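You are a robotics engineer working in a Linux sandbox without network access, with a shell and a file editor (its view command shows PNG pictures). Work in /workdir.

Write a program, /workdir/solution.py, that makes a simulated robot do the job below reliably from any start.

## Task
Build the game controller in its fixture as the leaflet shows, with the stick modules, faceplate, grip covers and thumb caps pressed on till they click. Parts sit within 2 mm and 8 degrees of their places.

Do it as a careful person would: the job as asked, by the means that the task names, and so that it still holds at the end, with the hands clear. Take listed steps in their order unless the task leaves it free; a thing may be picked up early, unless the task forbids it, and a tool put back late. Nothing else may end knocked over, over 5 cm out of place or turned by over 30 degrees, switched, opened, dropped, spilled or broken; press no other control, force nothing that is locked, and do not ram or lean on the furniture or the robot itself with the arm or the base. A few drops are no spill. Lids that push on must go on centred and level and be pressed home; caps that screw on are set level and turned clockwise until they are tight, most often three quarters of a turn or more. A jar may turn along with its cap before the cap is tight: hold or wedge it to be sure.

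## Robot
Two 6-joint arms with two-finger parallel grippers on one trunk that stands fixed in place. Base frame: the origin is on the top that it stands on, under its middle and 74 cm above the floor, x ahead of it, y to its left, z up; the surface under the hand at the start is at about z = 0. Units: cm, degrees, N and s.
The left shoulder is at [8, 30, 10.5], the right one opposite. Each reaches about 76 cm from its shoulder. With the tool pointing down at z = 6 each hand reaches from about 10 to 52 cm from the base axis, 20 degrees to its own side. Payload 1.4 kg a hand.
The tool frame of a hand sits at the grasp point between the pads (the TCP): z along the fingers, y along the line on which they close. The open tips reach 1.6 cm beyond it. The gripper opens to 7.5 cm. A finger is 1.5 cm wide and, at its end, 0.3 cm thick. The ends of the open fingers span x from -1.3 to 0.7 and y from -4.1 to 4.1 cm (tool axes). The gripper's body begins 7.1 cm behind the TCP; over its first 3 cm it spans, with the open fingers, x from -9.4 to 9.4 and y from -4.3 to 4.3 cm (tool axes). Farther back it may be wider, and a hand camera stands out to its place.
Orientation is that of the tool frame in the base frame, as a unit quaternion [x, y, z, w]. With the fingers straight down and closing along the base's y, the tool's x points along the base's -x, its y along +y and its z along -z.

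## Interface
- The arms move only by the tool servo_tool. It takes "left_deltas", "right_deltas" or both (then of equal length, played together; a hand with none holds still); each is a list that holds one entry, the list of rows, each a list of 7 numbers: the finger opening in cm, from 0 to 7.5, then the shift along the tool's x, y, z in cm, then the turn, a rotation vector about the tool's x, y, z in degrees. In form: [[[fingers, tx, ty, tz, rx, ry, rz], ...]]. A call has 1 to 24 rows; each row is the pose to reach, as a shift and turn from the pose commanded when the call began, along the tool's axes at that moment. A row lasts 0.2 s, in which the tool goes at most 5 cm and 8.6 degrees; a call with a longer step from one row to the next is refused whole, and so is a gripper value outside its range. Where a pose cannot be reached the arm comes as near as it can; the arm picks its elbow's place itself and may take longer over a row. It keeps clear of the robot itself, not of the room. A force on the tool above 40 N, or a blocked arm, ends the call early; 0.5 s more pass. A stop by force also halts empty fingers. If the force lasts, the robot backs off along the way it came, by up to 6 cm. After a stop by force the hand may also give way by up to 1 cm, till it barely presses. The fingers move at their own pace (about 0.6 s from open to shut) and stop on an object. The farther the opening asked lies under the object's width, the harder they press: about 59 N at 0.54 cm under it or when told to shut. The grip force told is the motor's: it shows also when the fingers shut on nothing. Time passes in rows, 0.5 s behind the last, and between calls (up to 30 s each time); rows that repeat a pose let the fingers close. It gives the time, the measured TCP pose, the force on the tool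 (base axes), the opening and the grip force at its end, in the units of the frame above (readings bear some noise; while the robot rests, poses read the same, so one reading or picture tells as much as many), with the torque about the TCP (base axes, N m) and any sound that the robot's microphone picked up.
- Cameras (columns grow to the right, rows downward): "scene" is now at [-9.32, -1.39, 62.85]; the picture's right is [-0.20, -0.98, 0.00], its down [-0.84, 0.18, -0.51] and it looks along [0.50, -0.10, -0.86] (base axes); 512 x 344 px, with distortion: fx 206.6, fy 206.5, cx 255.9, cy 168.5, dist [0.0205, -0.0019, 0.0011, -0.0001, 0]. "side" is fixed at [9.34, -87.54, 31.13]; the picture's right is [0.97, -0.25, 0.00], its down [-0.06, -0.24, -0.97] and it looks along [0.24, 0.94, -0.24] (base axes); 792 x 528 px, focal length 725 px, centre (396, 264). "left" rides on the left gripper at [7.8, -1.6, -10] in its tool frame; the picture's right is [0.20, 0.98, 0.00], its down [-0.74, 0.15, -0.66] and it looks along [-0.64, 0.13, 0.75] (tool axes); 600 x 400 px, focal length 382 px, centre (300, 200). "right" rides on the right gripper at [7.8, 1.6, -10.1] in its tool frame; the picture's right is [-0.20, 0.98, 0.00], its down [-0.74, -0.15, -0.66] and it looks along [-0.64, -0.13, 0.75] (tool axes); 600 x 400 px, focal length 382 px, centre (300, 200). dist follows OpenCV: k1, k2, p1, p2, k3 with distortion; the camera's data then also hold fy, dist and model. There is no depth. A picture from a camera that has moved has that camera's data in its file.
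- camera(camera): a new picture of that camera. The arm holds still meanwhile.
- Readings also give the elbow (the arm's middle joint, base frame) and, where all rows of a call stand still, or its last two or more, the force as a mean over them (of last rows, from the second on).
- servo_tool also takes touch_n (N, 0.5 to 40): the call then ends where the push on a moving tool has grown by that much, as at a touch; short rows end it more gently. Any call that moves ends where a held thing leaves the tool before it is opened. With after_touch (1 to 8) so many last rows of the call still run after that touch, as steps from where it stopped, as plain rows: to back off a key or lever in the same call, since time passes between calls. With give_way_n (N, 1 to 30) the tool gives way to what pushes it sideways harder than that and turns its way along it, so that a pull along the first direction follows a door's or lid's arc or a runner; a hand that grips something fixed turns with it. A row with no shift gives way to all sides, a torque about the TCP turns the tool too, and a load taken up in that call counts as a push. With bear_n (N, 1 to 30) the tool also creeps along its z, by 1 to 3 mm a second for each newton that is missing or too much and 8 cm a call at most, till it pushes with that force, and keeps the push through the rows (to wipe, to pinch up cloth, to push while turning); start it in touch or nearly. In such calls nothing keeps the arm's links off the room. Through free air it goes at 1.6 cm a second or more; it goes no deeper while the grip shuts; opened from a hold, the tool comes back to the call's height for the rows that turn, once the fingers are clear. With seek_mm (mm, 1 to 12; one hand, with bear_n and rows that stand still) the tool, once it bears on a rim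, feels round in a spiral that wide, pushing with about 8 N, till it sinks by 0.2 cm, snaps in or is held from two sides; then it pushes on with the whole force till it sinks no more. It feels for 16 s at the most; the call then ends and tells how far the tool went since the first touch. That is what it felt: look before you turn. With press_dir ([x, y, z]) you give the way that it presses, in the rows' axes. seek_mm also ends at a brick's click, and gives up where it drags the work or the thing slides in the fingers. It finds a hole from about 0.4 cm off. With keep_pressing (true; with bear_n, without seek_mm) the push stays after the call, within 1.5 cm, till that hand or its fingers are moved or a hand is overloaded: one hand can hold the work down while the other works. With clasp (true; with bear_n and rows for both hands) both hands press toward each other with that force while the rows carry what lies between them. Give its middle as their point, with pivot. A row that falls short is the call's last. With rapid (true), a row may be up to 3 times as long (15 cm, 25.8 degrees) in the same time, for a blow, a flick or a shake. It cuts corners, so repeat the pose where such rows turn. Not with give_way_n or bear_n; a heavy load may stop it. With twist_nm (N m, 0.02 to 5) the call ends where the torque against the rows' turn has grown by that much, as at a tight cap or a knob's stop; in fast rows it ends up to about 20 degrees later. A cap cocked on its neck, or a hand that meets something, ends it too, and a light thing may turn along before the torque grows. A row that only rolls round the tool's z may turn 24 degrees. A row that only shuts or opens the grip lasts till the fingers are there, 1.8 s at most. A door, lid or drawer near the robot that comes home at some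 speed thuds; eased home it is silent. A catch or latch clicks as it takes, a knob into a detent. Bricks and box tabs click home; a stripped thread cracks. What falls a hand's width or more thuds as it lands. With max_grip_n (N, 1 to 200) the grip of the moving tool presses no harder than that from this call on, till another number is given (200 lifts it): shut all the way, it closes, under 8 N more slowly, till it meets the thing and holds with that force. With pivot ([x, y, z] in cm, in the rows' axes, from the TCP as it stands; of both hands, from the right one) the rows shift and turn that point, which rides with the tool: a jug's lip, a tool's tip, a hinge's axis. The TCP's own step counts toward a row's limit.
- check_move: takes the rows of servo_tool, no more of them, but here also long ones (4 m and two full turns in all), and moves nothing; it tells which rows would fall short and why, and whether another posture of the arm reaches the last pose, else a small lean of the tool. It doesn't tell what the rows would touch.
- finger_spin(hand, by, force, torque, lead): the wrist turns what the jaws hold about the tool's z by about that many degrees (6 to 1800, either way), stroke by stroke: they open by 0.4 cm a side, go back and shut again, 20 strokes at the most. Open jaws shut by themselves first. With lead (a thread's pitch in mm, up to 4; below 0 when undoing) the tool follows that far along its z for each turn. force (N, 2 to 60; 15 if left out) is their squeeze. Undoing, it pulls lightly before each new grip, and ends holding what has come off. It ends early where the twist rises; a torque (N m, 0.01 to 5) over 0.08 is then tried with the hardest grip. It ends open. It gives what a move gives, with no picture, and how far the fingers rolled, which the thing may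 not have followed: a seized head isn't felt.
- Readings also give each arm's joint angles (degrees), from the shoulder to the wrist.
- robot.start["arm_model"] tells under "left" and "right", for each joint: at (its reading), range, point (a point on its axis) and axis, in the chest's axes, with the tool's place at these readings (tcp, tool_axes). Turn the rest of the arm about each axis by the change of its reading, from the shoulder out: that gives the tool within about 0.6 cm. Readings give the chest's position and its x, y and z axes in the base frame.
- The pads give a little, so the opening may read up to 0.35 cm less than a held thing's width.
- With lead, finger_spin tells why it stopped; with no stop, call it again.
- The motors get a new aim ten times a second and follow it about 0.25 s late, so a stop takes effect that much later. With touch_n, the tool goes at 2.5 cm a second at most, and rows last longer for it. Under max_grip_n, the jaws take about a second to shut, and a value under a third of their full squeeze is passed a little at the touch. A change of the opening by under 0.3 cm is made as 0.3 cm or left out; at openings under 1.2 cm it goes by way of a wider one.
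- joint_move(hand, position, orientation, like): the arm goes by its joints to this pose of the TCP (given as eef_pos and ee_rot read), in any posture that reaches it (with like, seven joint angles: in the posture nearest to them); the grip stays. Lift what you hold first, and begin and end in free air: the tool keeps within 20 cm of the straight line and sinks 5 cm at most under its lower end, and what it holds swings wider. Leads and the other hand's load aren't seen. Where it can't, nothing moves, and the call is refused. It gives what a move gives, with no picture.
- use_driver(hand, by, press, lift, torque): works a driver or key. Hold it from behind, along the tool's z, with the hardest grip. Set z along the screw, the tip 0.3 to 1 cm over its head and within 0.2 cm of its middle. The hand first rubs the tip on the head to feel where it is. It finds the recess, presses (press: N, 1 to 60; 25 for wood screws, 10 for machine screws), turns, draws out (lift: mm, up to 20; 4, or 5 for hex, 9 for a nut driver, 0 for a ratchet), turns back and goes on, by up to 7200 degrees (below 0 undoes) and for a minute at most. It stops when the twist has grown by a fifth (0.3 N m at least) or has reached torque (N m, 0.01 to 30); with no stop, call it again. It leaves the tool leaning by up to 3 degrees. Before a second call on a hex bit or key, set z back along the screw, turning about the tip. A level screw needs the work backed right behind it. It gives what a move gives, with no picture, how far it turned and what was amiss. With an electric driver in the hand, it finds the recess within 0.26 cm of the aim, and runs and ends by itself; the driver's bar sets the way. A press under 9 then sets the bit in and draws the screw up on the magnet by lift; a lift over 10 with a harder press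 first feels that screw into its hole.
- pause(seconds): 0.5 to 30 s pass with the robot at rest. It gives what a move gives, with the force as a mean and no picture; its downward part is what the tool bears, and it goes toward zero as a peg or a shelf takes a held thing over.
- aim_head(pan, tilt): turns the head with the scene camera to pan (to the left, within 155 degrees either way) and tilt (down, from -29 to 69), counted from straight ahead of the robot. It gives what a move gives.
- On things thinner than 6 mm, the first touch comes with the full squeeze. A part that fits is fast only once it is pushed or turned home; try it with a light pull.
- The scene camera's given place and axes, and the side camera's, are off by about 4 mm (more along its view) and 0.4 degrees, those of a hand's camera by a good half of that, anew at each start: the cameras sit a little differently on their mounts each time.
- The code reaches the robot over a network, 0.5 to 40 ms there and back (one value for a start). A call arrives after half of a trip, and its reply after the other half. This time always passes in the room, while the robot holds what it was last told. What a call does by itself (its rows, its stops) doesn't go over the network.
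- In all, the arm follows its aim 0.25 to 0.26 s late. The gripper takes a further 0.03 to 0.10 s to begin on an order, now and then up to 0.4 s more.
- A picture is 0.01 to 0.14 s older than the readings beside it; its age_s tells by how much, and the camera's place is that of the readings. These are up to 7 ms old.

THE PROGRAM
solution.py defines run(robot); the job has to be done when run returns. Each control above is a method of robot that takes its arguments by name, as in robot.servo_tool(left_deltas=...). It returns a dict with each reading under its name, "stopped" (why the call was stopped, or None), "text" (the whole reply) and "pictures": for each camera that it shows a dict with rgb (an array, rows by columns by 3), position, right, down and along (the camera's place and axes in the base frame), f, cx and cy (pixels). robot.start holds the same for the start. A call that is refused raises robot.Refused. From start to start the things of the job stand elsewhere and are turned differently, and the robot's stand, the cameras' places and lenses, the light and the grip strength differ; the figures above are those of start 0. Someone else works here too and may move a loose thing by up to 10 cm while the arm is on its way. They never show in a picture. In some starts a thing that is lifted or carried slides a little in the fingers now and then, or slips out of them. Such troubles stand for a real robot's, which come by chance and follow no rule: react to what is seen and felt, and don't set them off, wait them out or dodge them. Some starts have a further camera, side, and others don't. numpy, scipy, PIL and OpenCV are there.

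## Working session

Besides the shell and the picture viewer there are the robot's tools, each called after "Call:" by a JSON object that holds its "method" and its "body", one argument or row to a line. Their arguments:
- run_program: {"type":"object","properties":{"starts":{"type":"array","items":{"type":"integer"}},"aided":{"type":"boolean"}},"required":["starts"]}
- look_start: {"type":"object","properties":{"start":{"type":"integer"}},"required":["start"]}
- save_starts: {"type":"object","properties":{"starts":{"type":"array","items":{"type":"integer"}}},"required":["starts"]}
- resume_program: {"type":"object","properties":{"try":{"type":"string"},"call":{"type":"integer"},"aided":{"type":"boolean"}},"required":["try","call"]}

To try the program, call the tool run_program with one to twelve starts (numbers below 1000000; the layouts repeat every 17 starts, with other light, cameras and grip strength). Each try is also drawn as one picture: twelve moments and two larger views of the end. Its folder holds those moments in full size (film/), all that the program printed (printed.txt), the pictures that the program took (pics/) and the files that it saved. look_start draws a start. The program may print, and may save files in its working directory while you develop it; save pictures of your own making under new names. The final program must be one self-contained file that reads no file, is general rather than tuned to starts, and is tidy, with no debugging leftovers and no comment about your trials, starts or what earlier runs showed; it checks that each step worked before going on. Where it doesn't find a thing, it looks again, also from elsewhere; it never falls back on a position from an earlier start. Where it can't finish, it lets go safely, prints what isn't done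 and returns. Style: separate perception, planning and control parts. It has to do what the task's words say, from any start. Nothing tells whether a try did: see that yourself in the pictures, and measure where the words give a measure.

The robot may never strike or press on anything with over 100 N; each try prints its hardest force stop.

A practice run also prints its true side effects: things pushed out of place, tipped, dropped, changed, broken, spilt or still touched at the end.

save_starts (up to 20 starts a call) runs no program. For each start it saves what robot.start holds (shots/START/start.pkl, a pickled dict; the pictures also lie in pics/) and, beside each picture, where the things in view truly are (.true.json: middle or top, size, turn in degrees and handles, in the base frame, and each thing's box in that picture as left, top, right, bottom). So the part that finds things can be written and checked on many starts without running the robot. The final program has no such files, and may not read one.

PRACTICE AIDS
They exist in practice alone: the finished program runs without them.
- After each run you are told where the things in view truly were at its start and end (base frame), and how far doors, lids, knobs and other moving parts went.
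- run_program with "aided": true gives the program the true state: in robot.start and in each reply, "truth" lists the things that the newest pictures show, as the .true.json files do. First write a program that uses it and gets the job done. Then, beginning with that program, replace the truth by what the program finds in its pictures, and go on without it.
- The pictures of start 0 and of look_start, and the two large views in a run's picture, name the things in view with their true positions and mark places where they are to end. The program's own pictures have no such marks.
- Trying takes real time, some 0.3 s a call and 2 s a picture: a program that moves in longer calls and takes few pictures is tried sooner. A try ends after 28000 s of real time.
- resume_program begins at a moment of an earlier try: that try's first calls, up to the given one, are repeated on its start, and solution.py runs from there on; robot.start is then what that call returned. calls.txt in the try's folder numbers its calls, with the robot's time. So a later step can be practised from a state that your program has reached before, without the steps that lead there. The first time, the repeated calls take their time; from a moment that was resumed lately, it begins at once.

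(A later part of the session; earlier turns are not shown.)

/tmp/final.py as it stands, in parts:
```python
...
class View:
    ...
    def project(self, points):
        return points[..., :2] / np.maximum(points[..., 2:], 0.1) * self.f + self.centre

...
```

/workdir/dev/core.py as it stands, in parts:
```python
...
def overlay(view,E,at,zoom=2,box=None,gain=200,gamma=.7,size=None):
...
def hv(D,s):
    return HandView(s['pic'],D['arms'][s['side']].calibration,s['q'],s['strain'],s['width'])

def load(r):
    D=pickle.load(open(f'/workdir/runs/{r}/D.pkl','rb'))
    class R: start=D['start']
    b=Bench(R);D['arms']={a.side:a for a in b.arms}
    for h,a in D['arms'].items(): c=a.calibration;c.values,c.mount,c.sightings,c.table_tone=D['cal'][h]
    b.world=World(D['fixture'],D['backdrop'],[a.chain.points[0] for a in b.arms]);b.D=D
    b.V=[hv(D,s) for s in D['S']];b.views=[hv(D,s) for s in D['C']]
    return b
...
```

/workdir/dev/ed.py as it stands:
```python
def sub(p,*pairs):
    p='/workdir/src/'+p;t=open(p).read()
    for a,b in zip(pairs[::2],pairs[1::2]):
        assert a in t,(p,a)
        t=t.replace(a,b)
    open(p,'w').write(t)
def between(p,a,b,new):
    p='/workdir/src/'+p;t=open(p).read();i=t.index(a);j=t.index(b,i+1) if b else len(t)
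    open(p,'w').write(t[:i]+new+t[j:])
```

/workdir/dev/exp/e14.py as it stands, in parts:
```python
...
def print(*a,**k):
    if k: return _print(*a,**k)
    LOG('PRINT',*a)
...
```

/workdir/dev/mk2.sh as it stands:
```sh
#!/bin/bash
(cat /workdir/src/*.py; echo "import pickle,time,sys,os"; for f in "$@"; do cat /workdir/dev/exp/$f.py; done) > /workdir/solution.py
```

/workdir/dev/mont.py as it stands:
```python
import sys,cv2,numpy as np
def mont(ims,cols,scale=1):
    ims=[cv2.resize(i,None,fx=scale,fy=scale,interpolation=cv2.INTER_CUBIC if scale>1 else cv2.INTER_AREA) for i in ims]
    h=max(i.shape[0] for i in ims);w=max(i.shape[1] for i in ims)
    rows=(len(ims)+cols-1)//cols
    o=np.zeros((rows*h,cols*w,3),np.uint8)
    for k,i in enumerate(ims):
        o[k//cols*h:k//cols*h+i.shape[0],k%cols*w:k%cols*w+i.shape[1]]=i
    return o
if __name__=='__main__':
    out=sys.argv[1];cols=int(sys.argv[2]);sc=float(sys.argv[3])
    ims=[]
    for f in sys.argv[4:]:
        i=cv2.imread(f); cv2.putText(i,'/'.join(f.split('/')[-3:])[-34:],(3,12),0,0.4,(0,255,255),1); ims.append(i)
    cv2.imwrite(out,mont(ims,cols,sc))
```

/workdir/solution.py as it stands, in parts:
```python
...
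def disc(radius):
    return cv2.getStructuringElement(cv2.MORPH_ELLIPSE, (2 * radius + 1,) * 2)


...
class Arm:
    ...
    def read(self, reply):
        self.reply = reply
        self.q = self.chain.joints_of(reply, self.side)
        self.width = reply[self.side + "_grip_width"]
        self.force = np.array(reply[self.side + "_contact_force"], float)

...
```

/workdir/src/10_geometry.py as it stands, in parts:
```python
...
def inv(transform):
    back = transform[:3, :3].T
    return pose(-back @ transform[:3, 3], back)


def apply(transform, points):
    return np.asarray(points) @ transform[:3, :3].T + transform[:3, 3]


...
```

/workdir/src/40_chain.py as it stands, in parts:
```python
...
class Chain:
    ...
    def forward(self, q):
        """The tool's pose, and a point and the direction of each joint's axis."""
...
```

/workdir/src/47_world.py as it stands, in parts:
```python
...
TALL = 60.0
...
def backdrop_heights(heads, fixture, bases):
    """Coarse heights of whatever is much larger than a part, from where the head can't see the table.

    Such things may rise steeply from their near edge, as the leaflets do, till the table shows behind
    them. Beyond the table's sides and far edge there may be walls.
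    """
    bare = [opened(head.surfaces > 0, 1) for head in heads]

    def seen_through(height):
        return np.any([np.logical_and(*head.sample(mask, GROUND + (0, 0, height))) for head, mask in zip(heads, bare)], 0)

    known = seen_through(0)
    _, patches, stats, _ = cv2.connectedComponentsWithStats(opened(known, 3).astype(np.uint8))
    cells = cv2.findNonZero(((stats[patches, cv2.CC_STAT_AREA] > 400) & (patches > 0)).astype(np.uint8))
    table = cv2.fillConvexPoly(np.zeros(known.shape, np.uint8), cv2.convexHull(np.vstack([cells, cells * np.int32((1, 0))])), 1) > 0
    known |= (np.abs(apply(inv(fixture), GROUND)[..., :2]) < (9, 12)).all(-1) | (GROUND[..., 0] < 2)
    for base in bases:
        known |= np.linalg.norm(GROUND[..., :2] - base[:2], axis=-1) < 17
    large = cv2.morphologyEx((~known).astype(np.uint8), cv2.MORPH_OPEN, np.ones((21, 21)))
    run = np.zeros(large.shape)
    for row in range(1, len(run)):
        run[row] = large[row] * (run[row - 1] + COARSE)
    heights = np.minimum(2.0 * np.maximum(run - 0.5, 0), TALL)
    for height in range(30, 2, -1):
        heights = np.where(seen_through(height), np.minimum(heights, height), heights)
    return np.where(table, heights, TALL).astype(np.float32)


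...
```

View /workdir/runs/025_start36/film/11_1387s.png

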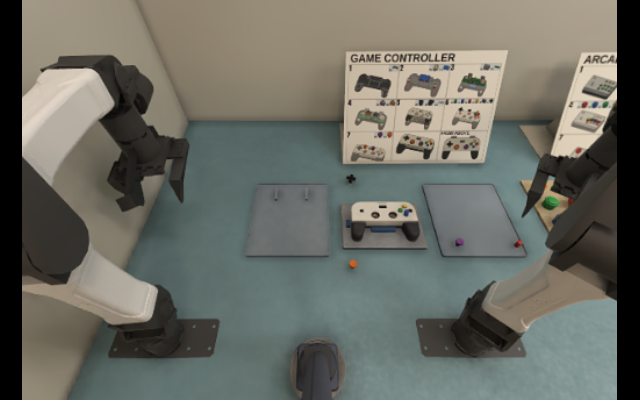

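```bash
cd /workdir/dev; cat > t0.py <<'EOF'
from core import *
b=load('025_start36');D=b.D
B=D['backdrop']
for r in range(0,130,10):
    k=np.flatnonzero(B[r]<50);print(round(r*.5-15),k.max()*.5-80+.5,end='; ')
print()
s=[s for s in D['sends'] if s['call']==1157][0];a=D['arms']['left']
for t in np.linspace(0,1,9):
    f=a.chain.forward(s['q0']*(1-t)+t*s['q1']);print(f[0][:3,3].round(),f[1][1:5].round().tolist())
import inspect as I;print(I.getsource(disc))
EOF
python3 t0.py; cat /workdir/src/40_chain.py | head -70
```

```text
-15 44.0; -10 44.0; -5 44.0; 0 44.0; 5 44.0; 10 44.0; 15 44.0; 20 44.0; 25 44.0; 30 44.0; 35 44.0; 40 44.0; 45 44.0; 
[ 17. -17.  20.] [[7.0, 28.0, 10.0], [16.0, 13.0, 30.0], [28.0, -8.0, 37.0], [31.0, -13.0, 31.0]]
[ 19. -14.  23.] [[7.0, 28.0, 10.0], [15.0, 17.0, 33.0], [28.0, -3.0, 41.0], [31.0, -8.0, 34.0]]
[ 20. -10.  25.] [[7.0, 28.0, 10.0], [13.0, 21.0, 35.0], [28.0, 2.0, 43.0], [31.0, -3.0, 37.0]]
[20. -6. 27.] [[7.0, 28.0, 10.0], [11.0, 25.0, 36.0], [26.0, 7.0, 45.0], [30.0, 2.0, 39.0]]
[20. -1. 27.] [[7.0, 29.0, 10.0], [7.0, 29.0, 37.0], [24.0, 12.0, 46.0], [28.0, 7.0, 40.0]]
[19.  3. 27.] [[7.0, 29.0, 10.0], [4.0, 32.0, 36.0], [21.0, 16.0, 46.0], [26.0, 12.0, 40.0]]
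[18.  6. 26.] [[8.0, 29.0, 10.0], [-0.0, 35.0, 35.0], [18.0, 20.0, 44.0], [23.0, 16.0, 39.0]]
[17. 10. 24.] [[8.0, 29.0, 10.0], [-4.0, 37.0, 33.0], [15.0, 24.0, 42.0], [21.0, 20.0, 38.0]]
[17. 13. 21.] [[8.0, 29.0, 10.0], [-8.0, 39.0, 30.0], [12.0, 26.0, 40.0], [18.0, 23.0, 35.0]]
def disc(radius):
    return cv2.getStructuringElement(cv2.MORPH_ELLIPSE, (2 * radius + 1,) * 2)

# =====================================================================================
# Perception, part 2: the arm's kinematics, and how the true arm differs from its readings
# =====================================================================================

JOINTS = [0, 1, 3, 4, 5, 6]


def turns(axis, angles):
    """Rotation matrices about one axis."""
    cross, angles = skew(axis), np.asarray(angles)[..., None, None] * DEG
    return np.eye(3) + np.sin(angles) * cross + (1 - np.cos(angles)) * (cross @ cross)


def bearing(vectors):
    """Angle of vectors in the arm's plane, from straight up toward straight ahead."""
    return np.arctan2(vectors[..., 0], vectors[..., 2]) / DEG


class Chain:
    """A turning base, three pitch joints, a wrist and a roll. Works on stacks of poses."""

    def __init__(self, model, chest):
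        self.low, self.high = np.array(model["range"], float)[JOINTS].T
        self.zero = np.array(model["at"], float)[JOINTS]
        self.points = apply(chest, np.array(model["point"], float)[JOINTS])
        self.axes = unit(np.array(model["axis"], float)[JOINTS]) @ chest[:3, :3].T
        self.tool = chest @ pose(model["tcp"], Rotation.from_matrix(np.array(model["tool_axes"]).T).as_matrix())
        square = self.zero * (0, 1, 1, 1, 0, 0) + (0, 0, 0, 0, 90, 0)
        self.tool, self.points, self.axes = self.forward(square)
        self.zero = square
        self.wrist = self.points[5] + self.axes[5] * (self.axes[5] @ (self.points[4] - self.points[5]))

    def forward(self, q):
        """The tool's pose, and a point and the direction of each joint's axis."""
        change = np.asarray(q, float) - self.zero
        stack = change.shape[:-1]
        turn, shift = np.broadcast_to(np.eye(3), stack + (3, 3)), np.zeros(stack + (3,))
        points, axes = np.zeros(stack + (6, 3)), np.zeros(stack + (6, 3))
        for k in range(6):
            points[..., k, :], axes[..., k, :] = turn @ self.points[k] + shift, turn @ self.axes[k]
            turn = turn @ turns(self.axes[k], change[..., k])
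            shift = points[..., k, :] - turn @ self.points[k]
        tool = np.zeros(stack + (4, 4))
        tool[..., :3, :3], tool[..., :3, 3], tool[..., 3, 3] = turn @ self.tool[:3, :3], turn @ self.tool[:3, 3] + shift, 1
        return tool, points, axes

    def jacobian(self, q, point=None):
        """Shift of a point that rides with the tool, and turn, for a degree of each joint."""
        tool, points, axes = self.forward(q)
        point = tool[:3, 3] if point is None else point
        return np.vstack([np.cross(axes, point - points).T * DEG, axes.T])

    def inverse(self, tools, margin=3.0):
        """Joint angles with the elbow up, and whether they reach the poses within their ranges."""
        motion = tools @ inv(self.tool)
        wrist = motion[..., :3, :3] @ self.wrist + motion[..., :3, 3] - self.points[0]
        base = np.arctan2(wrist[..., 1], wrist[..., 0]) / DEG * self.axes[0, 2]
        back = turns(self.axes[0], -base)
        wrist, turn = (back @ wrist[..., None])[..., 0] + self.points[0], back @ motion[..., :3, :3]
        pointing = turn @ self.axes[5]
        swing = np.arcsin(np.clip(pointing[..., 1] * np.cross(self.axes[4], self.axes[5])[1], -1, 1)) / DEG
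        pitch = wrap(bearing(pointing) - bearing(self.axes[5]))
        rest = turns(self.axes[4], -swing) @ turns(self.axes[1], -pitch) @ turn @ self.axes[4]
        roll = np.arctan2(rest @ np.cross(self.axes[5], self.axes[4]), rest @ self.axes[4]) / DEG
        reach = wrist - turns(self.axes[1], pitch) @ (self.wrist - self.points[3]) - self.points[1]
        upper, lower = self.points[2] - self.points[1], self.points[3] - self.points[2]
        a, b, c = np.hypot(*upper[::2]), np.hypot(*lower[::2]), np.hypot(reach[..., 0], reach[..., 2])
        cosine = (c ** 2 - a ** 2 - b ** 2) / (2 * a * b)
        bend = np.arccos(np.clip(cosine, -1, 1))
        shoulder = bearing(reach) - np.arctan2(b * np.sin(bend), a + b * np.cos(bend)) / DEG - bearing(upper)
```

```bash
cd /workdir/dev; cat > /tmp/e.py <<'EOF'
from ed import *
sub('47_world.py','''    table = cv2.fillConvexPoly(np.zeros(known.shape, np.uint8), cv2.convexHull(np.vstack([cells, cells * np.int32((1, 0))])), 1) > 0
''','''    table = cv2.fillConvexPoly(np.zeros(known.shape, np.uint8), cv2.convexHull(np.vstack([cells, cells * np.int32((1, 0))])), 1)
''','return np.where(table, heights, TALL)','return np.where(cv2.erode(table, disc(4)) > 0, heights, TALL)')
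EOF
PYTHONPATH=. python3 /tmp/e.py; ./mk2.sh x e14; python3 -c "import ast;ast.parse(open('/workdir/solution.py').read())"
```

```text
(no output)
```

Call:
{"method": "run_program", "body": {
  "starts": [51,37,38,40,41,48]
}}

```text
start 51: the program ran to its end; ended at 1655 s after 1537 calls; force stops 1, the hardest at 40 N; side effects: none; picture: runs/026_start51/film.png
truly, at the start (base frame, cm): battery pack middle [43.4, -12.3, 0.5], turned -24.0 degrees; main circuit board middle [41.6, 17.2, 1.8], turned -90.0 degrees; rumble motor middle [19.7, 21.7, 0.7], turned 141.0 degrees; shoulder button middle [41.1, 28.2, 1.1], turned -147.0 degrees; rumble motor middle [26.4, 32.1, 0.7], turned 128.0 degrees; shoulder button middle [50.0, 6.1, 0.8], turned 97.0 degrees; yellow face button middle [42.1, -2.3, 0.9], turned -110.0 degrees; red face button middle [20.4, -33.1, 0.9], turned -147.0 degrees; blue face button middle [31.4, -22.1, 1.3], turned 135.0 degrees; green face button middle [30.3, -28.2, 1.3], turned 12.0 degrees; direction pad middle [43.0, -6.2, 1.0], turned 174.0 degrees; centre button middle [45.0, -17.5, 0.8], turned 21.0 degrees; white faceplate middle [40.9, -29.2, 1.5], turned -90.0 degrees; orange stick module middle [46.7, -0.8, 1.1], turned -163.0 degrees; orange thumb cap middle [18.0, -6.2, 0.9], turned 178.0 degrees; left grip cover middle [33.8, 20.7, 1.4], turned 116.0 degrees
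truly, at the end (base frame, cm): battery pack middle [32.7, -6.1, 2.0], turned -91.0 degrees; main circuit board middle [41.6, 17.2, 1.8], turned -90.0 degrees; rumble motor middle [28.8, 0.5, 2.9], turned -91.0 degrees; shoulder button middle [15.4, -0.5, 0.8], turned 150.0 degrees; rumble motor middle [28.6, -12.5, 2.9], turned -91.0 degrees; shoulder button middle [36.3, -2.1, 2.8], turned -91.0 degrees; yellow face button middle [42.1, -2.3, 0.9], turned -110.0 degrees; red face button middle [20.4, -33.1, 0.9], turned -147.0 degrees; blue face button middle [31.4, -22.1, 1.3], turned 135.0 degrees; green face button middle [30.3, -28.2, 1.3], turned 12.0 degrees; direction pad middle [43.0, -6.2, 1.0], turned 174.0 degrees; centre button middle [45.0, -17.5, 0.8], turned 21.0 degrees; white faceplate middle [40.9, -29.2, 1.5], turned -90.0 degrees; orange stick module middle [46.7, -0.8, 1.1], turned -163.0 degrees; orange thumb cap middle [18.0, -6.2, 0.9], turned 178.0 degrees; left grip cover middle [33.8, 20.7, 1.4], turned 116.0 degrees
3 the shoulder button could not be seated
955

start 37: the program ran to its end; ended at 1390 s after 1261 calls; force stops 0; side effects: none; picture: runs/026_start37/film.png
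truly, at the start (base frame, cm): battery pack middle [18.9, 51.5, 0.5], turned -117.0 degrees; main circuit board middle [41.6, 37.2, 1.8], turned -90.0 degrees; rumble motor middle [21.6, 12.8, 0.7], turned 13.0 degrees; shoulder button middle [17.6, 15.8, 0.8], turned 149.0 degrees; rumble motor middle [42.8, 23.5, 0.7], turned 61.0 degrees; shoulder button middle [46.9, 21.1, 0.8], turned -9.0 degrees; yellow face button middle [43.0, 14.9, 0.9], turned -109.0 degrees; red face button middle [5.5, -15.8, 0.9], turned -166.0 degrees; blue face button middle [29.5, -4.6, 1.3], turned 60.0 degrees; green face button middle [49.4, -1.0, 0.9], turned 131.0 degrees; direction pad middle [19.2, 24.9, 1.0], turned -52.0 degrees; centre button middle [25.1, -22.3, 0.8], turned 1.0 degrees; white faceplate middle [17.4, -1.3, 1.1], turned -72.0 degrees; orange stick module middle [45.8, 11.2, 1.1], turned -75.0 degrees; orange thumb cap middle [44.2, 4.9, 0.9], turned 82.0 degrees; left grip cover middle [45.2, 52.3, 1.0], turned -3.0 degrees
truly, at the end (base frame, cm): battery pack middle [32.7, 13.9, 2.0], turned 90.0 degrees; main circuit board middle [32.9, 14.0, 3.0], turned -90.0 degrees; rumble motor middle [28.6, 7.5, 2.9], turned -91.0 degrees; shoulder button middle [36.2, 17.9, 2.8], turned -91.0 degrees; rumble motor middle [28.7, 20.5, 2.9], turned -90.0 degrees; shoulder button middle [36.2, 9.9, 2.8], turned -91.0 degrees; yellow face button middle [34.5, 8.7, 4.4], turned -114.0 degrees; red face button middle [33.3, 7.5, 4.4], turned 72.0 degrees; blue face button middle [32.1, 8.7, 4.4], turned 73.0 degrees; green face button middle [33.3, 9.9, 4.4], turned -5.0 degrees; direction pad middle [33.5, 19.3, 4.5], turned 0.0 degrees; centre button middle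 [34.6, 14.0, 4.3], turned -90.0 degrees; white faceplate middle [33.2, 14.0, 3.8], turned -91.0 degrees; orange stick module middle [32.1, 16.0, 3.8], turned -90.0 degrees; orange thumb cap middle [32.1, 16.1, 5.0], turned -79.0 degrees; left grip cover middle [28.4, 20.2, 3.7], turned -91.0 degrees
done
813

start 38: the program ran to its end; ended at 1356 s after 1265 calls; force stops 0; side effects: none; picture: runs/026_start38/film.png
truly, at the start (base frame, cm): battery pack middle [34.5, 41.2, 0.9], turned 54.0 degrees; main circuit board middle [41.6, 37.2, 1.8], turned -90.0 degrees; rumble motor middle [14.2, 44.6, 0.7], turned -142.0 degrees; shoulder button middle [14.9, 19.8, 0.8], turned 162.0 degrees; rumble motor middle [19.7, 47.1, 0.7], turned 146.0 degrees; shoulder button middle [45.1, 11.7, 0.8], turned -73.0 degrees; yellow face button middle [21.0, 8.0, 0.9], turned 39.0 degrees; red face button middle [34.3, -10.0, 1.3], turned -19.0 degrees; blue face button middle [42.6, -23.3, 0.9], turned -163.0 degrees; green face button middle [17.2, -20.7, 0.9], turned -142.0 degrees; direction pad middle [30.4, -22.7, 1.0], turned 50.0 degrees; centre button middle [34.9, -3.9, 1.2], turned 81.0 degrees; white faceplate middle [42.2, -7.4, 1.5], turned -86.0 degrees; orange stick module middle [48.9, 41.1, 1.1], turned 113.0 degrees; orange thumb cap middle [24.0, -9.4, 0.9], turned 35.0 degrees; left grip cover middle [32.3, 55.9, 1.0], turned 93.0 degrees
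truly, at the end (base frame, cm): battery pack middle [32.7, 14.0, 2.0], turned 90.0 degrees; main circuit board middle [32.9, 14.0, 3.0], turned -90.0 degrees; rumble motor middle [28.8, 7.5, 2.9], turned -90.0 degrees; shoulder button middle [36.2, 10.0, 2.8], turned -90.0 degrees; rumble motor middle [28.7, 20.5, 2.9], turned -90.0 degrees; shoulder button middle [36.2, 18.0, 2.8], turned -90.0 degrees; yellow face button middle [34.6, 8.7, 4.4], turned 111.0 degrees; red face button middle [33.4, 7.5, 4.4], turned 85.0 degrees; blue face button middle [32.2, 8.7, 4.4], turned -101.0 degrees; green face button middle [33.4, 9.9, 4.4], turned 23.0 degrees; direction pad middle [33.4, 19.3, 4.5], turned -179.0 degrees; centre button middle [34.6, 14.0, 4.3], turned 90.0 degrees; white faceplate middle [33.3, 14.0, 3.8], turned -90.0 degrees; orange stick module middle [32.1, 16.0, 3.8], turned -90.0 degrees; orange thumb cap middle [32.1, 16.1, 5.0], turned -100.0 degrees; left grip cover middle [28.4, 20.2, 3.7], turned -90.0 degrees
done
784

start 40: the program ran to its end; ended at 1557 s after 1330 calls; force stops 0; side effects: none; picture: runs/026_start40/film.png
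truly, at the start (base frame, cm): battery pack middle [44.7, 12.7, 0.5], turned 20.0 degrees; main circuit board middle [42.5, 28.5, 1.8], turned -85.0 degrees; rumble motor middle [20.3, 24.1, 0.7], turned 82.0 degrees; shoulder button middle [45.3, -0.3, 0.8], turned 65.0 degrees; rumble motor middle [14.5, 13.2, 0.7], turned 32.0 degrees; shoulder button middle [9.9, 1.4, 0.8], turned -78.0 degrees; red face button middle [31.1, -8.6, 0.9], turned 103.0 degrees; blue face button middle [47.0, 6.6, 0.9], turned 46.0 degrees; green face button middle [20.3, -4.2, 0.9], turned -124.0 degrees; direction pad middle [42.9, -5.3, 1.0], turned 144.0 degrees; centre button middle [37.4, -32.9, 0.8], turned 96.0 degrees; white faceplate middle [40.9, -19.2, 1.5], turned -90.0 degrees; orange stick module middle [22.5, 29.1, 1.1], turned 118.0 degrees; orange thumb cap middle [33.1, -33.0, 0.9], turned 151.0 degrees; left grip cover middle [28.9, 46.3, 1.0], turned -6.0 degrees; purple stick module middle [18.6, 0.2, 1.1], turned 121.0 degrees
truly, at the end (base frame, cm): battery pack middle [32.8, 4.1, 2.0], turned 90.0 degrees; main circuit board middle [33.0, 4.1, 3.0], turned -90.0 degrees; rumble motor middle [28.8, 10.6, 2.9], turned -90.0 degrees; shoulder button middle [36.2, 8.1, 2.8], turned -89.0 degrees; rumble motor middle [28.8, -2.4, 2.9], turned -90.0 degrees; shoulder button middle [36.3, 0.1, 2.8], turned 90.0 degrees; yellow face button middle [34.7, -1.2, 4.4], turned -101.0 degrees; red face button middle [33.5, -2.4, 4.4], turned 53.0 degrees; blue face button middle [32.3, -1.3, 4.4], turned 32.0 degrees; green face button middle [33.5, 0.0, 4.4], turned -31.0 degrees; direction pad middle [33.4, 9.4, 4.5], turned 90.0 degrees; centre button middle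 [34.7, 4.1, 4.3], turned -90.0 degrees; white faceplate middle [33.3, 4.0, 3.8], turned -90.0 degrees; orange stick module middle [32.1, 6.1, 3.8], turned -90.0 degrees; orange thumb cap middle [32.1, 6.2, 5.0], turned 17.0 degrees; left grip cover middle [28.4, 10.2, 3.7], turned -90.0 degrees
done
858

start 41: the program ran to its end; ended at 1650 s after 1529 calls; force stops 0; side effects: none; picture: runs/026_start41/film.png
truly, at the start (base frame, cm): battery pack middle [23.4, 20.1, 0.5], turned -112.0 degrees; main circuit board middle [41.6, 7.2, 1.8], turned -90.0 degrees; rumble motor middle [44.0, -11.4, 0.7], turned 77.0 degrees; shoulder button middle [16.8, -3.0, 0.8], turned 57.0 degrees; rumble motor middle [35.2, 24.4, 0.7], turned 95.0 degrees; shoulder button middle [25.5, 26.2, 0.8], turned 25.0 degrees; yellow face button middle [53.8, -43.4, 0.9], turned -63.0 degrees; blue face button middle [47.3, -17.7, 0.9], turned -63.0 degrees; green face button middle [29.6, -30.7, 1.3], turned 128.0 degrees; direction pad middle [36.6, -53.0, 1.0], turned -82.0 degrees; centre button middle [16.6, -29.6, 0.8], turned 73.0 degrees; white faceplate middle [40.9, -39.2, 1.5], turned -90.0 degrees; orange stick module middle [19.8, -9.5, 1.1], turned -16.0 degrees; orange thumb cap middle [42.2, -25.0, 0.9], turned -176.0 degrees; left grip cover middle [53.6, 11.6, 1.0], turned 129.0 degrees; purple stick module middle [31.7, 8.8, 1.5], turned 126.0 degrees
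truly, at the end (base frame, cm): battery pack middle [32.7, -16.1, 2.0], turned 90.0 degrees; main circuit board middle [32.9, -16.1, 3.0], turned -90.0 degrees; rumble motor middle [28.7, -9.5, 2.9], turned -90.0 degrees; shoulder button middle [36.2, -12.1, 2.8], turned -90.0 degrees; rumble motor middle [28.7, -22.5, 2.9], turned -90.0 degrees; shoulder button middle [36.2, -20.1, 2.8], turned -90.0 degrees; yellow face button middle [34.5, -21.4, 4.4], turned -35.0 degrees; blue face button middle [32.1, -21.3, 4.4], turned 28.0 degrees; green face button middle [33.3, -20.2, 4.4], turned 158.0 degrees; direction pad middle [33.4, -10.7, 4.5], turned 90.0 degrees; centre button middle [34.5, -16.0, 4.3], turned 90.0 degrees; white faceplate middle [33.2, -16.0, 3.8], turned -90.0 degrees; orange thumb cap middle [32.0, -14.0, 5.0], turned -173.0 degrees; left grip cover middle [28.4, -9.8, 3.7], turned -90.0 degrees; purple thumb cap middle [32.0, -18.2, 5.0], turned -96.0 degrees; right grip cover middle [28.3, -22.2, 3.7], turned -90.0 degrees
done
908

start 48: the program ran to its end; ended at 1708 s after 1433 calls; force stops 0; side effects: none; picture: runs/026_start48/film.png
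truly, at the start (base frame, cm): battery pack middle [17.4, 2.8, 0.5], turned 34.0 degrees; main circuit board middle [41.6, 17.2, 1.8], turned -90.0 degrees; rumble motor middle [26.8, 15.5, 1.1], turned 143.0 degrees; shoulder button middle [34.1, 19.0, 1.2], turned -167.0 degrees; rumble motor middle [49.9, 27.0, 0.7], turned 119.0 degrees; shoulder button middle [49.1, 7.1, 0.8], turned -71.0 degrees; yellow face button middle [12.4, -11.0, 0.9], turned -73.0 degrees; red face button middle [40.4, -42.7, 0.9], turned -158.0 degrees; blue face button middle [47.7, -4.7, 0.9], turned 123.0 degrees; green face button middle [22.7, -10.6, 0.9], turned 63.0 degrees; direction pad middle [22.8, -31.3, 1.0], turned 179.0 degrees; centre button middle [26.2, -29.6, 1.2], turned -76.0 degrees; white faceplate middle [35.8, -30.7, 1.5], turned 55.0 degrees; orange stick module middle [19.4, -3.6, 1.1], turned -164.0 degrees; orange thumb cap middle [23.6, -17.2, 0.9], turned -73.0 degrees; left grip cover middle [47.5, 1.5, 1.0], turned -124.0 degrees
truly, at the end (base frame, cm): battery pack middle [32.6, -6.1, 2.0], turned -90.0 degrees; main circuit board middle [32.9, -6.1, 3.0], turned -90.0 degrees; rumble motor middle [28.6, -12.5, 2.9], turned -90.0 degrees; shoulder button middle [36.2, -10.0, 2.8], turned -90.0 degrees; rumble motor middle [28.7, 0.5, 2.9], turned -90.0 degrees; shoulder button middle [36.2, -2.0, 2.8], turned -90.0 degrees; yellow face button middle [34.6, -11.3, 4.4], turned 140.0 degrees; blue face button middle [32.2, -11.3, 4.4], turned 5.0 degrees; green face button middle [33.4, -10.1, 4.4], turned 31.0 degrees; direction pad middle [22.8, -31.3, 1.0], turned 179.0 degrees; centre button middle [26.2, -29.6, 1.2], turned -76.0 degrees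; white faceplate middle [33.2, -6.0, 3.8], turned -90.0 degrees; orange stick module middle [32.0, -4.1, 3.8], turned -90.0 degrees; orange thumb cap middle [23.6, -17.2, 0.9], turned -73.0 degrees; left grip cover middle [28.4, 0.2, 3.7], turned -89.0 degrees; purple stick module middle [32.0, -8.3, 3.8], turned -90.0 degrees
15 the centre button could not be seated
932
```

```bash
cd /workdir/runs; awk '/===== 3/,/===== 5/' 026_start40/log.txt | grep -v "trim\|track" | cut -c1-170 | head -50; echo; awk '/===== 3/,0' 026_start51/log.txt | grep -v "trim\|track" | cut -c1-150 | head -130
```

```text
302 ===== 3 shoulder button
310 inspect 0.68 [-0.08  0.11  0.01] 0.1
310 MOVE right 6.8 [44.62  0.66  0.78] pitch 10 w 1.33 gap 15.6 0 [15.12 -2.97]
313 follow 0.68 [-0.04 -0.13 -2.99 -0.25  0.54  0.45]
316 follow 0.51 [ 0.17  0.06  0.3   0.5  -0.49 -0.27]
323 grip 1.28 1.33 26.5
324 hold 0.52 [-0.12 -0.02  0.03  0.03 -0.9  -0.23]
346 inspect 0.77 [-0.13  0.17 -0.  ] 0.1
346 MOVE left 1.6 [15.05 -2.7   0.8 ] pitch 0 w 1.33 gap 5.7 0 
349 follow 0.66 [ 0.02  0.05 -2.16  0.03  0.12 -0.85]
352 follow 0.62 [-0.02  0.03 -0.08 -0.23  0.03 -0.07]
353 grip 1.28 1.33 26.2
354 hold 0.59 [ 0.01  0.05  0.1   0.17 -0.04 -0.2 ]
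374 LOWERED [-0.01 -0.02  0.51  0.37  0.75  0.52] 0.71
378 CHECK 0.64 0.86 [-0.02  0.   -0.   -0.17  4.83  0.06] [0.64 0.62]
378 ===== 4 shoulder button
384 inspect 0.68 [0.04 0.02 0.02] 179.8
385 MOVE left 52.5 [9.48 2.22 0.81] pitch 50 w 1.33 gap 1.3 0 [21.25  4.  ]
388 follow 0.78 [ 0.04 -0.22 -2.04 -1.1  -0.2   2.94]
394 follow 0.8 [ 0.1  -0.1   0.28 -1.   -0.19 -2.25]
401 grip 1.27 1.33 26.2
402 hold 0.76 [-0.07  0.02  0.05  0.19 -0.36 -0.04]
422 inspect 0.64 [ 0.29 -0.2  -0.06] 89.8
424 MOVE right 18.3 [22.25  3.57  1.19] pitch -20 w 1.33 gap 15.9 0 [19.62 -7.03]
427 follow 0.59 [-0.35  0.04 -2.55 -0.57  0.53 -0.99]
432 follow 0.62 [ 0.    0.21 -0.18  0.11  0.19  0.2 ]
436 grip 1.29 1.33 26.3
437 hold 0.57 [-0.   -0.03 -0.02  0.03 -0.12 -0.  ]
468 inspect 0.7 [ 0.04  0.23 -0.13] 0.1
468 MOVE right 2.8 [21.01 -5.7   0.81] pitch 0 w 1.33 gap 11.8 0 
471 follow 0.67 [ 0.07  0.02 -1.92  0.38 -0.    0.91]
474 follow 0.6 [ 0.04  0.03  0.02  0.54 -0.05  0.04]
475 grip 1.27 1.33 25.9
476 hold 0.6 [-0.04 -0.03 -0.01 -0.4  -0.82  0.39]
517 LOWERED [ 0.01 -0.    0.   -1.67  0.69  1.06] 0.71
521 CHECK 0.68 0.95 [-0.05 -0.   -0.05  0.63  4.7  -0.28] [0.68 0.66]
521 ===== 5 circuit board

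285 ===== 3 shoulder button
293 inspect 0.8 [0.07 0.04 0.03] 0.0
293 MOVE left 7.7 [49.45  6.3   0.79] pitch 10 w 1.33 gap 18.1 0 [19.88 -0.03]
296 follow 0.67 [ 0.14 -0.   -2.15 -0.24 -0.29 -0.39]
300 follow 0.45 [ 0.32 -0.1   0.25 -0.46 -0.64  0.05]
304 grip 1.27 1.33 28.3
305 hold 0.39 [-0.    0.   -0.07  0.05  0.27  0.03]
326 inspect 0.77 [-0.05 -0.06 -0.05] 0.0
326 MOVE right 1.5 [19.71 -0.15  0.8 ] pitch 0 w 1.33 gap 10.8 0 
329 follow 0.66 [-0.01  0.12 -2.28  0.16 -0.42  0.44]
332 follow 0.6 [-0.06  0.2  -0.09  0.38 -0.    0.56]
335 grip 1.27 1.33 29.3
336 hold 0.65 [ 0.01 -0.03  0.05 -0.37 -0.59  0.23]
360 LOWERED [-0.05 -0.03  0.55 -0.7   0.74  0.28] 0.71
364 CHECK 0.34 0.96 [-0.02  0.02  0.4  -0.18  1.93  0.67] [0.34 0.28]
370 inspect 0.22 [ 0.85  0.03 -1.15] 4.1
370 CHECK 0.3 0.97 [-0.02  0.02  0.42 -0.14  0.92  0.34] [0.3  0.28]
370 CHECK 0.47 0.97 [ -0.06  -0.1    0.49 -12.84   5.2    8.98] [0.2  0.39]
382 SEARCHED 13 [array([40.41, 28.67,  0.78])] [(array([43.2 ,  8.39,  1.19]), 0.21), (array([24.85,  7.61,  1.24]), 0.2), (array([43.23,  8.4 ,  1.2 
388 inspect 0.21 [ 0.2  -0.01 -0.01] 0.0
394 inspect 0.14 [-1.1   0.5   0.25] 83.0
400 inspect 0.15 [ 0.39 -0.8  -0.  ] 8.8
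426 SEARCHED 25 [array([40.41, 28.67,  0.78])] [(array([ 29.77, -27.6 ,   1.05]), 0.29), (array([44.16, 22.09,  1.13]), 0.27), (array([54.07, 13.15,  
434 inspect 0.31 [0.   0.08 0.07] 0.0
440 inspect 0.23 [ 0.09 -2.07  0.15] 0.0
446 inspect 0.09 [-0.23  0.09 -0.35] 179.8
507 SEARCHED None [array([40.41, 28.67,  0.78]), array([ 53.37, -26.31,   0.7 ])] [(array([ 53.38, -10.08,   0.79]), 0.41), (array([ 53.38, -10.  ,   
515 inspect 0.79 [-0.01 -0.27  0.27] 24.3
515 MOVE left 8.9 [40.4  28.41  1.05] pitch 20 w 2.42 gap 19.3 0 
518 follow 0.6 [ 0.24  0.02 -2.03  0.02 -0.53 -0.82]
522 follow 0.59 [ 0.11 -0.03 -0.17  0.08 -0.09  0.84]
524 grip 2.33 2.42 27.4
525 hold 0.48 [-0.12  0.03  0.03 -0.33 -0.3   0.71]
570 LOWERED [ 0.   -0.16  1.43  1.65  1.56 -0.08] 0.71
613 LOWERED [-0.25  0.02  1.4   0.35  0.77 -0.4 ] 0.71
656 LOWERED [-0.19  0.02  1.39  0.79  1.59 -0.54] 0.71
657 TROUBLE the shoulder button does not go in
657 MISHAP 
657 PRINT Starting again on the shoulder button: the shoulder button does not go in
682 inspect 0.83 [0.1  0.22 0.13] 0.0
682 MOVE right 5.6 [21.3   4.64  0.79] pitch 0 w 1.33 gap 14.5 0 
685 follow 0.63 [ 0.12  0.06 -2.29  0.19 -0.12  0.38]
688 follow 0.58 [ 0.13  0.1  -0.11  0.13 -0.16  0.2 ]
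693 grip 1.27 1.33 28.3
694 hold 0.62 [ 0.03 -0.03  0.   -0.32 -0.3  -0.1 ]
740 LOWERED [-0.07 -0.09  1.56 -1.31 -0.02  0.08] 0.71
783 LOWERED [-0.35 -0.3   1.57 -1.36  1.08  0.35] 0.71
826 LOWERED [-0.34 -0.29  1.58 -1.83  1.11  0.22] 0.71
827 TROUBLE the shoulder button does not go in
827 MISHAP 
827 PRINT Starting again on the shoulder button: the shoulder button does not go in
850 inspect 0.78 [-0.15 -0.01 -0.04] 0.1
850 MOVE left 3.9 [21.07 -4.5   0.8 ] pitch 0 w 1.33 gap 8.6 0 
853 follow 0.6 [ 0.21 -0.12 -2.36 -0.1  -0.33 -0.65]
858 follow 0.63 [ 0.18 -0.04  0.03 -0.23 -0.19 -0.09]
864   >> stops so far: 1, the hardest at 40 N
864   >> stopped in row 2 (left hand): the force on the tool passed its limit at 40 N (the readings are from after the stop); the commanded pose is no
865   >> stops so far: 1, the hardest at 40 N
866   >> stops so far: 1, the hardest at 40 N
866 TROUBLE the left arm was stopped: stopped in row 2 (left hand): the force on the tool passed its limit at 40 N (the readings are from after the st
866 MISHAP 
866 PRINT Starting again on the shoulder button: the left arm was stopped: stopped in row 2 (left hand): the force on the tool passed its limit at 40 
867   >> stops so far: 1, the hardest at 40 N
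868   >> stops so far: 1, the hardest at 40 N
870   >> stops so far: 1, the hardest at 40 N
873   >> stops so far: 1, the hardest at 40 N
874 inspect 0.75 [ 0.03 -0.04 -0.04] 0.0
874 MOVE left 7.9 [21.09 -4.56  0.78] pitch 0 w 1.33 gap 8.6 0 
876   >> stops so far: 1, the hardest at 40 N
877 follow 0.62 [ 0.06 -0.04 -2.49 -0.13 -0.23 -0.49]
878   >> stops so far: 1, the hardest at 40 N
879   >> stops so far: 1, the hardest at 40 N
880 follow 0.63 [ 0.05 -0.01 -0.13  0.19 -0.16 -0.47]
881   >> stops so far: 1, the hardest at 40 N
882   >> stops so far: 1, the hardest at 40 N
883   >> stops so far: 1, the hardest at 40 N
884   >> stops so far: 1, the hardest at 40 N
884 grip 1.27 1.33 27.8
885 hold 0.62 [-0.05  0.02 -0.    0.33 -0.5  -0.25]
886   >> stops so far: 1, the hardest at 40 N
888   >> stops so far: 1, the hardest at 40 N
890   >> stops so far: 1, the hardest at 40 N
892   >> stops so far: 1, the hardest at 40 N
893   >> stops so far: 1, the hardest at 40 N
894   >> stops so far: 1, the hardest at 40 N
895   >> stops so far: 1, the hardest at 40 N
897   >> stops so far: 1, the hardest at 40 N
898   >> stops so far: 1, the hardest at 40 N
899   >> stops so far: 1, the hardest at 40 N
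900   >> stops so far: 1, the hardest at 40 N
902   >> stops so far: 1, the hardest at 40 N
903   >> stops so far: 1, the hardest at 40 N
904   >> stops so far: 1, the hardest at 40 N
905   >> stops so far: 1, the hardest at 40 N
907   >> stops so far: 1, the hardest at 40 N
908   >> stops so far: 1, the hardest at 40 N
909   >> stops so far: 1, the hardest at 40 N
910   >> stops so far: 1, the hardest at 40 N
912   >> stops so far: 1, the hardest at 40 N
913   >> stops so far: 1, the hardest at 40 N
914   >> stops so far: 1, the hardest at 40 N
915   >> stops so far: 1, the hardest at 40 N
917   >> stops so far: 1, the hardest at 40 N
918   >> stops so far: 1, the hardest at 40 N
919   >> stops so far: 1, the hardest at 40 N
920   >> stops so far: 1, the hardest at 40 N
922   >> stops so far: 1, the hardest at 40 N
923   >> stops so far: 1, the hardest at 40 N
924   >> stops so far: 1, the hardest at 40 N
925   >> stops so far: 1, the hardest at 40 N
926   >> stops so far: 1, the hardest at 40 N
927   >> stops so far: 1, the hardest at 40 N
928   >> stops so far: 1, the hardest at 40 N
929   >> stops so far: 1, the hardest at 40 N
930 LOWERED [-0.06  0.06  1.52  1.78 -0.64 -0.21] 0.71
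931   >> stops so far: 1, the hardest at 40 N
933   >> stops so far: 1, the hardest at 40 N
935   >> stops so far: 1, the hardest at 40 N
936   >> stops so far: 1, the hardest at 40 N
937   >> stops so far: 1, the hardest at 40 N
938   >> stops so far: 1, the hardest at 40 N
940   >> stops so far: 1, the hardest at 40 N
941   >> stops so far: 1, the hardest at 40 N
942   >> stops so far: 1, the hardest at 40 N
943   >> stops so far: 1, the hardest at 40 N
945   >> stops so far: 1, the hardest at 40 N
946   >> stops so far: 1, the hardest at 40 N
947   >> stops so far: 1, the hardest at 40 N
948   >> stops so far: 1, the hardest at 40 N
950   >> stops so far: 1, the hardest at 40 N
```

```bash
cd /workdir/runs; awk '/===== 15/,0' 026_start48/log.txt | grep -v "trim\|track" | cut -c1-170 | head -70; cat ../dev/core.py; sed -n '/^def shoulder_mesh/,/^def /p' ../src/20_models.py
```

```text
1107 ===== 15 centre button
1115 inspect 0.0 [-1.88  0.44 -0.01] 0.0
1130 SEARCHED 13 [array([39.91, 13.44,  1.19])] []
1138 inspect 0.43 [0.03 0.33 0.01] 0.0
1169 SEARCHED 25 [array([39.88, 22.02,  0.81])] [(array([40.03, 13.4 ,  1.18]), 0.52), (array([42.13, 13.17,  1.18]), 0.5), (array([41.66, 21.32,  1.19]), 0.46), (array([
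1177 inspect 0.39 [-0.    0.06  0.39] 0.1
1183 inspect 0.43 [-0.09  0.26 -0.  ] 0.1
1189 inspect 0.51 [-0.74  0.54  0.  ] 0.0
1189 MOVE left 7.5 [41.4  13.71  1.18] pitch 20 w 0.84 gap 19.3 0 
1192 follow 0.15 [ 0.48 -0.13 -1.65  0.04 -0.22  1.75]
1192 TROUBLE the centre button is not seen where it was
1192 MISHAP 
1192 PRINT Starting again on the centre button: the centre button is not seen where it was
1200 inspect 0.54 [ 0.62 -0.13  0.3 ] 50.1
1200 MOVE left 13.4 [42.01 13.58  1.48] pitch 0 w 0.84 gap 13.7 0 [15.25  4.25]
1203 follow 0.22 [ 0.19  0.17 -2.35  0.66 -1.58  3.69]
1203 TROUBLE the centre button is not seen where it was
1203 MISHAP 
1203 PRINT Starting again on the centre button: the centre button is not seen where it was
1211 inspect 0.53 [ 0.24  0.06 -0.3 ] 0.0
1211 MOVE left 10.0 [42.25 13.64  1.18] pitch 20 w 1.74 gap 19.7 0 
1215 follow 0.35 [-0.26  0.53 -1.74 -0.15 -0.09 -0.03]
1215 TROUBLE the centre button is not seen where it was
1215 MISHAP 
1215 PRINT Starting again on the centre button: the centre button is not seen where it was
1223 inspect 0.44 [-1.02  0.03  0.  ] 0.1
1236 SEARCHED 13 [array([39.8 , 13.61,  1.19])] []
1245 inspect 0.54 [ 0.31  0.04 -0.01] 0.0
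1245 MOVE left 9.2 [40.12 13.64  1.17] pitch 0 w 0.84 gap 14.5 0 [15.25 -0.25]
1248 follow 0.28 [-0.06  0.08 -2.27  0.3  -0.04  2.93]
1248 TROUBLE the centre button is not seen where it was
1248 MISHAP 
1248 PRINT Starting again on the centre button: the centre button is not seen where it was
1256 inspect 0.48 [-0.11  0.03  0.  ] 0.0
1256 MOVE left 10.7 [40.   13.67  1.18] pitch 0 w 1.74 gap 18.8 0 [15.25 -0.25]
1259 follow 0.3 [ 0.03  0.37 -2.02  0.49 -0.12  0.69]
1259 TROUBLE the centre button is not seen where it was
1259 MISHAP 
1259 PRINT Starting again on the centre button: the centre button is not seen where it was
1267 inspect 0.47 [ 0.13  0.19 -0.34] 90.0
1279 SEARCHED 13 [array([39.83, 21.66,  1.18])] []
1287 inspect 0.52 [ 0.25  0.14 -0.02] 0.0
1287 MOVE left 12.6 [40.08 21.8   1.16] pitch -20 w 1.74 gap 19.3 0 [19.75 -0.25]
1290 follow 0.24 [ 0.18  0.17 -2.08  0.35 -0.07  0.71]
1290 TROUBLE the centre button is not seen where it was
1290 MISHAP 
1290 PRINT Starting again on the centre button: the centre button is not seen where it was
1298 inspect 0.55 [-0.09  0.12 -0.19] 95.1
1298 TROUBLE no way was found to take the centre button
1298 MISHAP 
1298 PRINT Starting again on the centre button: no way was found to take the centre button
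1306 inspect 0.4 [ 0.23 -0.15  0.19] 0.1
1322 SEARCHED 13 [array([39.5 , 21.57,  1.19])] []
1331 inspect 0.51 [ 0.55  0.28 -0.02] 0.0
1331 MOVE left 15.2 [40.05 21.84  1.18] pitch 0 w 0.84 gap 13.6 0 [15.25 -0.25]
1334 follow 0.25 [-0.02  0.32 -2.    0.18 -0.18  2.86]
1334 TROUBLE the centre button is not seen where it was
1334 MISHAP 
1334 PRINT Starting again on the centre button: the centre button is not seen where it was
1342 inspect 0.51 [-0.38  0.39  0.13] 74.9
1342 TROUBLE no way was found to take the centre button
1342 MISHAP 
1342 PRINT Starting again on the centre button: no way was found to take the centre button
1350 inspect 0.57 [ 0.23 -0.5  -0.52] 2.2
1350 MOVE left 17.5 [39.9  21.73  0.79] pitch 20 w 0.84 gap 16.0 0 
1353 follow 0.17 [-0.05 -0.12 -2.02 -1.4  -0.38 -5.35]
1353 TROUBLE the centre button is not seen where it was
1353 MISHAP 
1353 PRINT Starting again on the centre button: the centre button is not seen where it was
1361 inspect 0.45 [0.27 0.19 0.39] 0.0
import glob,pickle,sys,os,time,json
for _f in sorted(glob.glob('/workdir/src/*.py')):
    exec(compile(open(_f).read(),_f,'exec'))
np.set_printoptions(precision=3,suppress=True,linewidth=200,legacy="1.25")
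LOG=SHOW=lambda *a:None
from mont import mont
def camT(p): return pose(p['position'],Rotation.from_matrix(np.array([p['right'],p['down'],p['along']]).T).as_matrix())
def meas(r,h): return pose(r[h+'_eef_pos'],Rotation.from_quat(r[h+'_ee_rot']).as_matrix())
def overlay(view,E,at,zoom=2,box=None,gain=200,gamma=.7,size=None):
    if box is None: box=(0,0,view.width,view.height)
    x0,y0,x1,y1=box
    if size: zoom=size/max(x1-x0,y1-y0)
    M=np.array([[zoom,0,-(x0-.5)*zoom-.5],[0,zoom,-(y0-.5)*zoom-.5]])
    im=cv2.warpAffine(view.rgb[...,::-1].copy(),M,(int((x1-x0)*zoom),int((y1-y0)*zoom)),flags=cv2.INTER_CUBIC)
    im=(255*np.clip(im/gain,0,1)**gamma).astype(np.uint8)
    for e,a in zip(E,at):
        if not len(e.edge): continue
        p=view.project(apply(a,e.points))@M[:,:2].T+M[:,2]
        w=e.residuals(a,1.5)[1]/np.maximum(e.weight,1e-6) if hasattr(e,'found') else np.ones(len(p))
        for q,ww in zip(p,w): cv2.circle(im,tuple(int(v) for v in q*8),8,(0,255,0) if ww>.35 else (0,0,255),-1,cv2.LINE_AA,3)
    return im[::-1,::-1].copy()
def loadrun(r):
    D=pickle.load(open(f'/workdir/runs/{r}/D2.pkl','rb'))
    class R: start=D['start']
    D['arms']={h:Arm(R,h) for h in('left','right')}
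    for h,a in D['arms'].items(): a.calibration.values,a.calibration.mount,a.calibration.sightings=D['cal'][h]
    return D
def hv(D,s):
    return HandView(s['pic'],D['arms'][s['side']].calibration,s['q'],s['strain'],s['width'])

def load(r):
    D=pickle.load(open(f'/workdir/runs/{r}/D.pkl','rb'))
    class R: start=D['start']
    b=Bench(R);D['arms']={a.side:a for a in b.arms}
    for h,a in D['arms'].items(): c=a.calibration;c.values,c.mount,c.sightings,c.table_tone=D['cal'][h]
    b.world=World(D['fixture'],D['backdrop'],[a.chain.points[0] for a in b.arms]);b.D=D
    b.V=[hv(D,s) for s in D['S']];b.views=[hv(D,s) for s in D['C']]
    return b
def mosaic(V,cell=.2,z=.4,box=(0,70,-75,75)):
    x,y=np.mgrid[box[0]:box[1]:cell,box[2]:box[3]:cell];P=np.dstack([x,y,0*x+z]);o=np.zeros(x.shape+(3,),np.uint8);best=np.zeros(x.shape)
    for v in V:
        c,ok=v.sample(v.rgb,P);d=v.camera[:3,3]-P;q=ok*d[...,2]/(d**2).sum(-1);k=q>best;o[k]=c[k][:,::-1];best[k]=q[k]
    return o
def crops(V,things,n=3,size=150):
    o=[]
    for th in things:
        for v in best_views(V,apply(th.at,th.shape.hull),n):
            seen=inv(v.camera)@th.at;f=Fit(v,th.shape.mesh,seen,carried_doubt(inv(seen),CAMERA_DOUBT));c=v.project(apply(seen,th.shape.middle));r=.9*th.shape.size*v.f/seen[2,3]+6
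            o.append(overlay(v,[f.edges],[f.at],box=(c[0]-r,c[1]-r,c[0]+r,c[1]+r),size=size))
    return o
def shoulder_mesh():
    grey, neck, top = (115, 124, 121), 0.138, 1.577
    return join(pebble(neck, 0.885, *both(1.211), 0, 1.580, 0.216, grey),
                prism(rect(*both(neck), *both(0.809)), 0, top, grey),
                prism(rect(-0.441, -neck, *both(0.988)), 0, top, grey))


def board_mesh():
```

```bash
cd /workdir/dev; cat > t0.py <<'EOF'
from core import *
import cv2
ims=[]
b=load('026_start51');D=b.D
for s in D['shots']:
    if s['call'] in (360,364,367,370):
        v=hv(D,s);c=v.project(apply(inv(v.camera)@D['fixture'],(4.6,4,3)));r=75
        ims.append(overlay(v,[],[],box=(c[0]-r,c[1]-r,c[0]+r,c[1]+r),size=400))
print([s['call'] for s in D['shots'] if 355<s['call']<375])
b=load('026_start48');D=b.D
ims2=[]
for s in D['shots']:
    if 1130<s['call']<=1138 or 1183<s['call']<=1192:
        v=hv(D,s);c=v.project(apply(inv(v.camera),(41,15,1)));r=150
        ims2.append(overlay(v,[],[],box=(c[0]-r,c[1]-r,c[0]+r,c[1]+r),size=400))
n=min(len(ims),len(ims2))
cv2.imwrite('v/s.png',np.vstack([np.hstack([i[:399,:399] for i in ims[:n]]),np.hstack([i[:399,:399] for i in ims2[:n]])]))
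EOF
python3 t0.py; grep -n "stands" ../src/*.py; sed -n '/^def motor_mesh/,/^def shoulder/p' ../src/20_models.py; sed -n '/^def pebble/,/^def /p' ../src/10_geometry.py ../src/20_models.py
```

```text
[360, 364, 367, 370, 373]
../src/47_world.py:79:        self.trays, self.stands, self.loose, self.seated, self.hints = [], [], [], [], []
../src/49_holding.py:34:        """The view shows the fingers shut on the thing while that still stands where it stood."""
../src/55_grasps.py:85:    for mesh, at in world.stands:
../src/80_skills.py:132:            self.world.stands.append((shape.mesh, at))
def motor_mesh():
    def axle(radius, first, last, height, colour):
        return lathe([(radius, first), (radius, last)], colour, count=16).moved(pose((0, 0, height), rot((0, -90, 0))))

    end, top = 0.667, 1.404
    return join(pebble(*both(end), *both(0.8), 0, top, 0.275, POLISHED),
                prism(rect(end - 0.05, 0.748, *both(0.714)), 0.105, 1.316, (167, 65, 60)),
                axle(0.07, end, 1.0, 1.044, STEEL), axle(0.426, 0.924, 1.340, 0.975, (150, 120, 35)))


def shoulder_mesh():
def pebble(x0, x1, y0, y1, low, high, radius, colour):
    """Box with rounded edges."""
    def outline(r):
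        corners = rect(x1 - radius, x0 + radius, y1 - radius, y0 + radius)
        return np.vstack([arc(*corner, r, 90 * k, 90 * k + 90, 4) for k, corner in enumerate(corners)])

    rise = [(outline(r), radius - h) for h, r in arc(0, 0, radius, 2, 90, 4)]
    return loft([(o, low + h) for o, h in rise] + [(o, high - h) for o, h in rise[::-1]], colour)


def distances(points, a, b):
```

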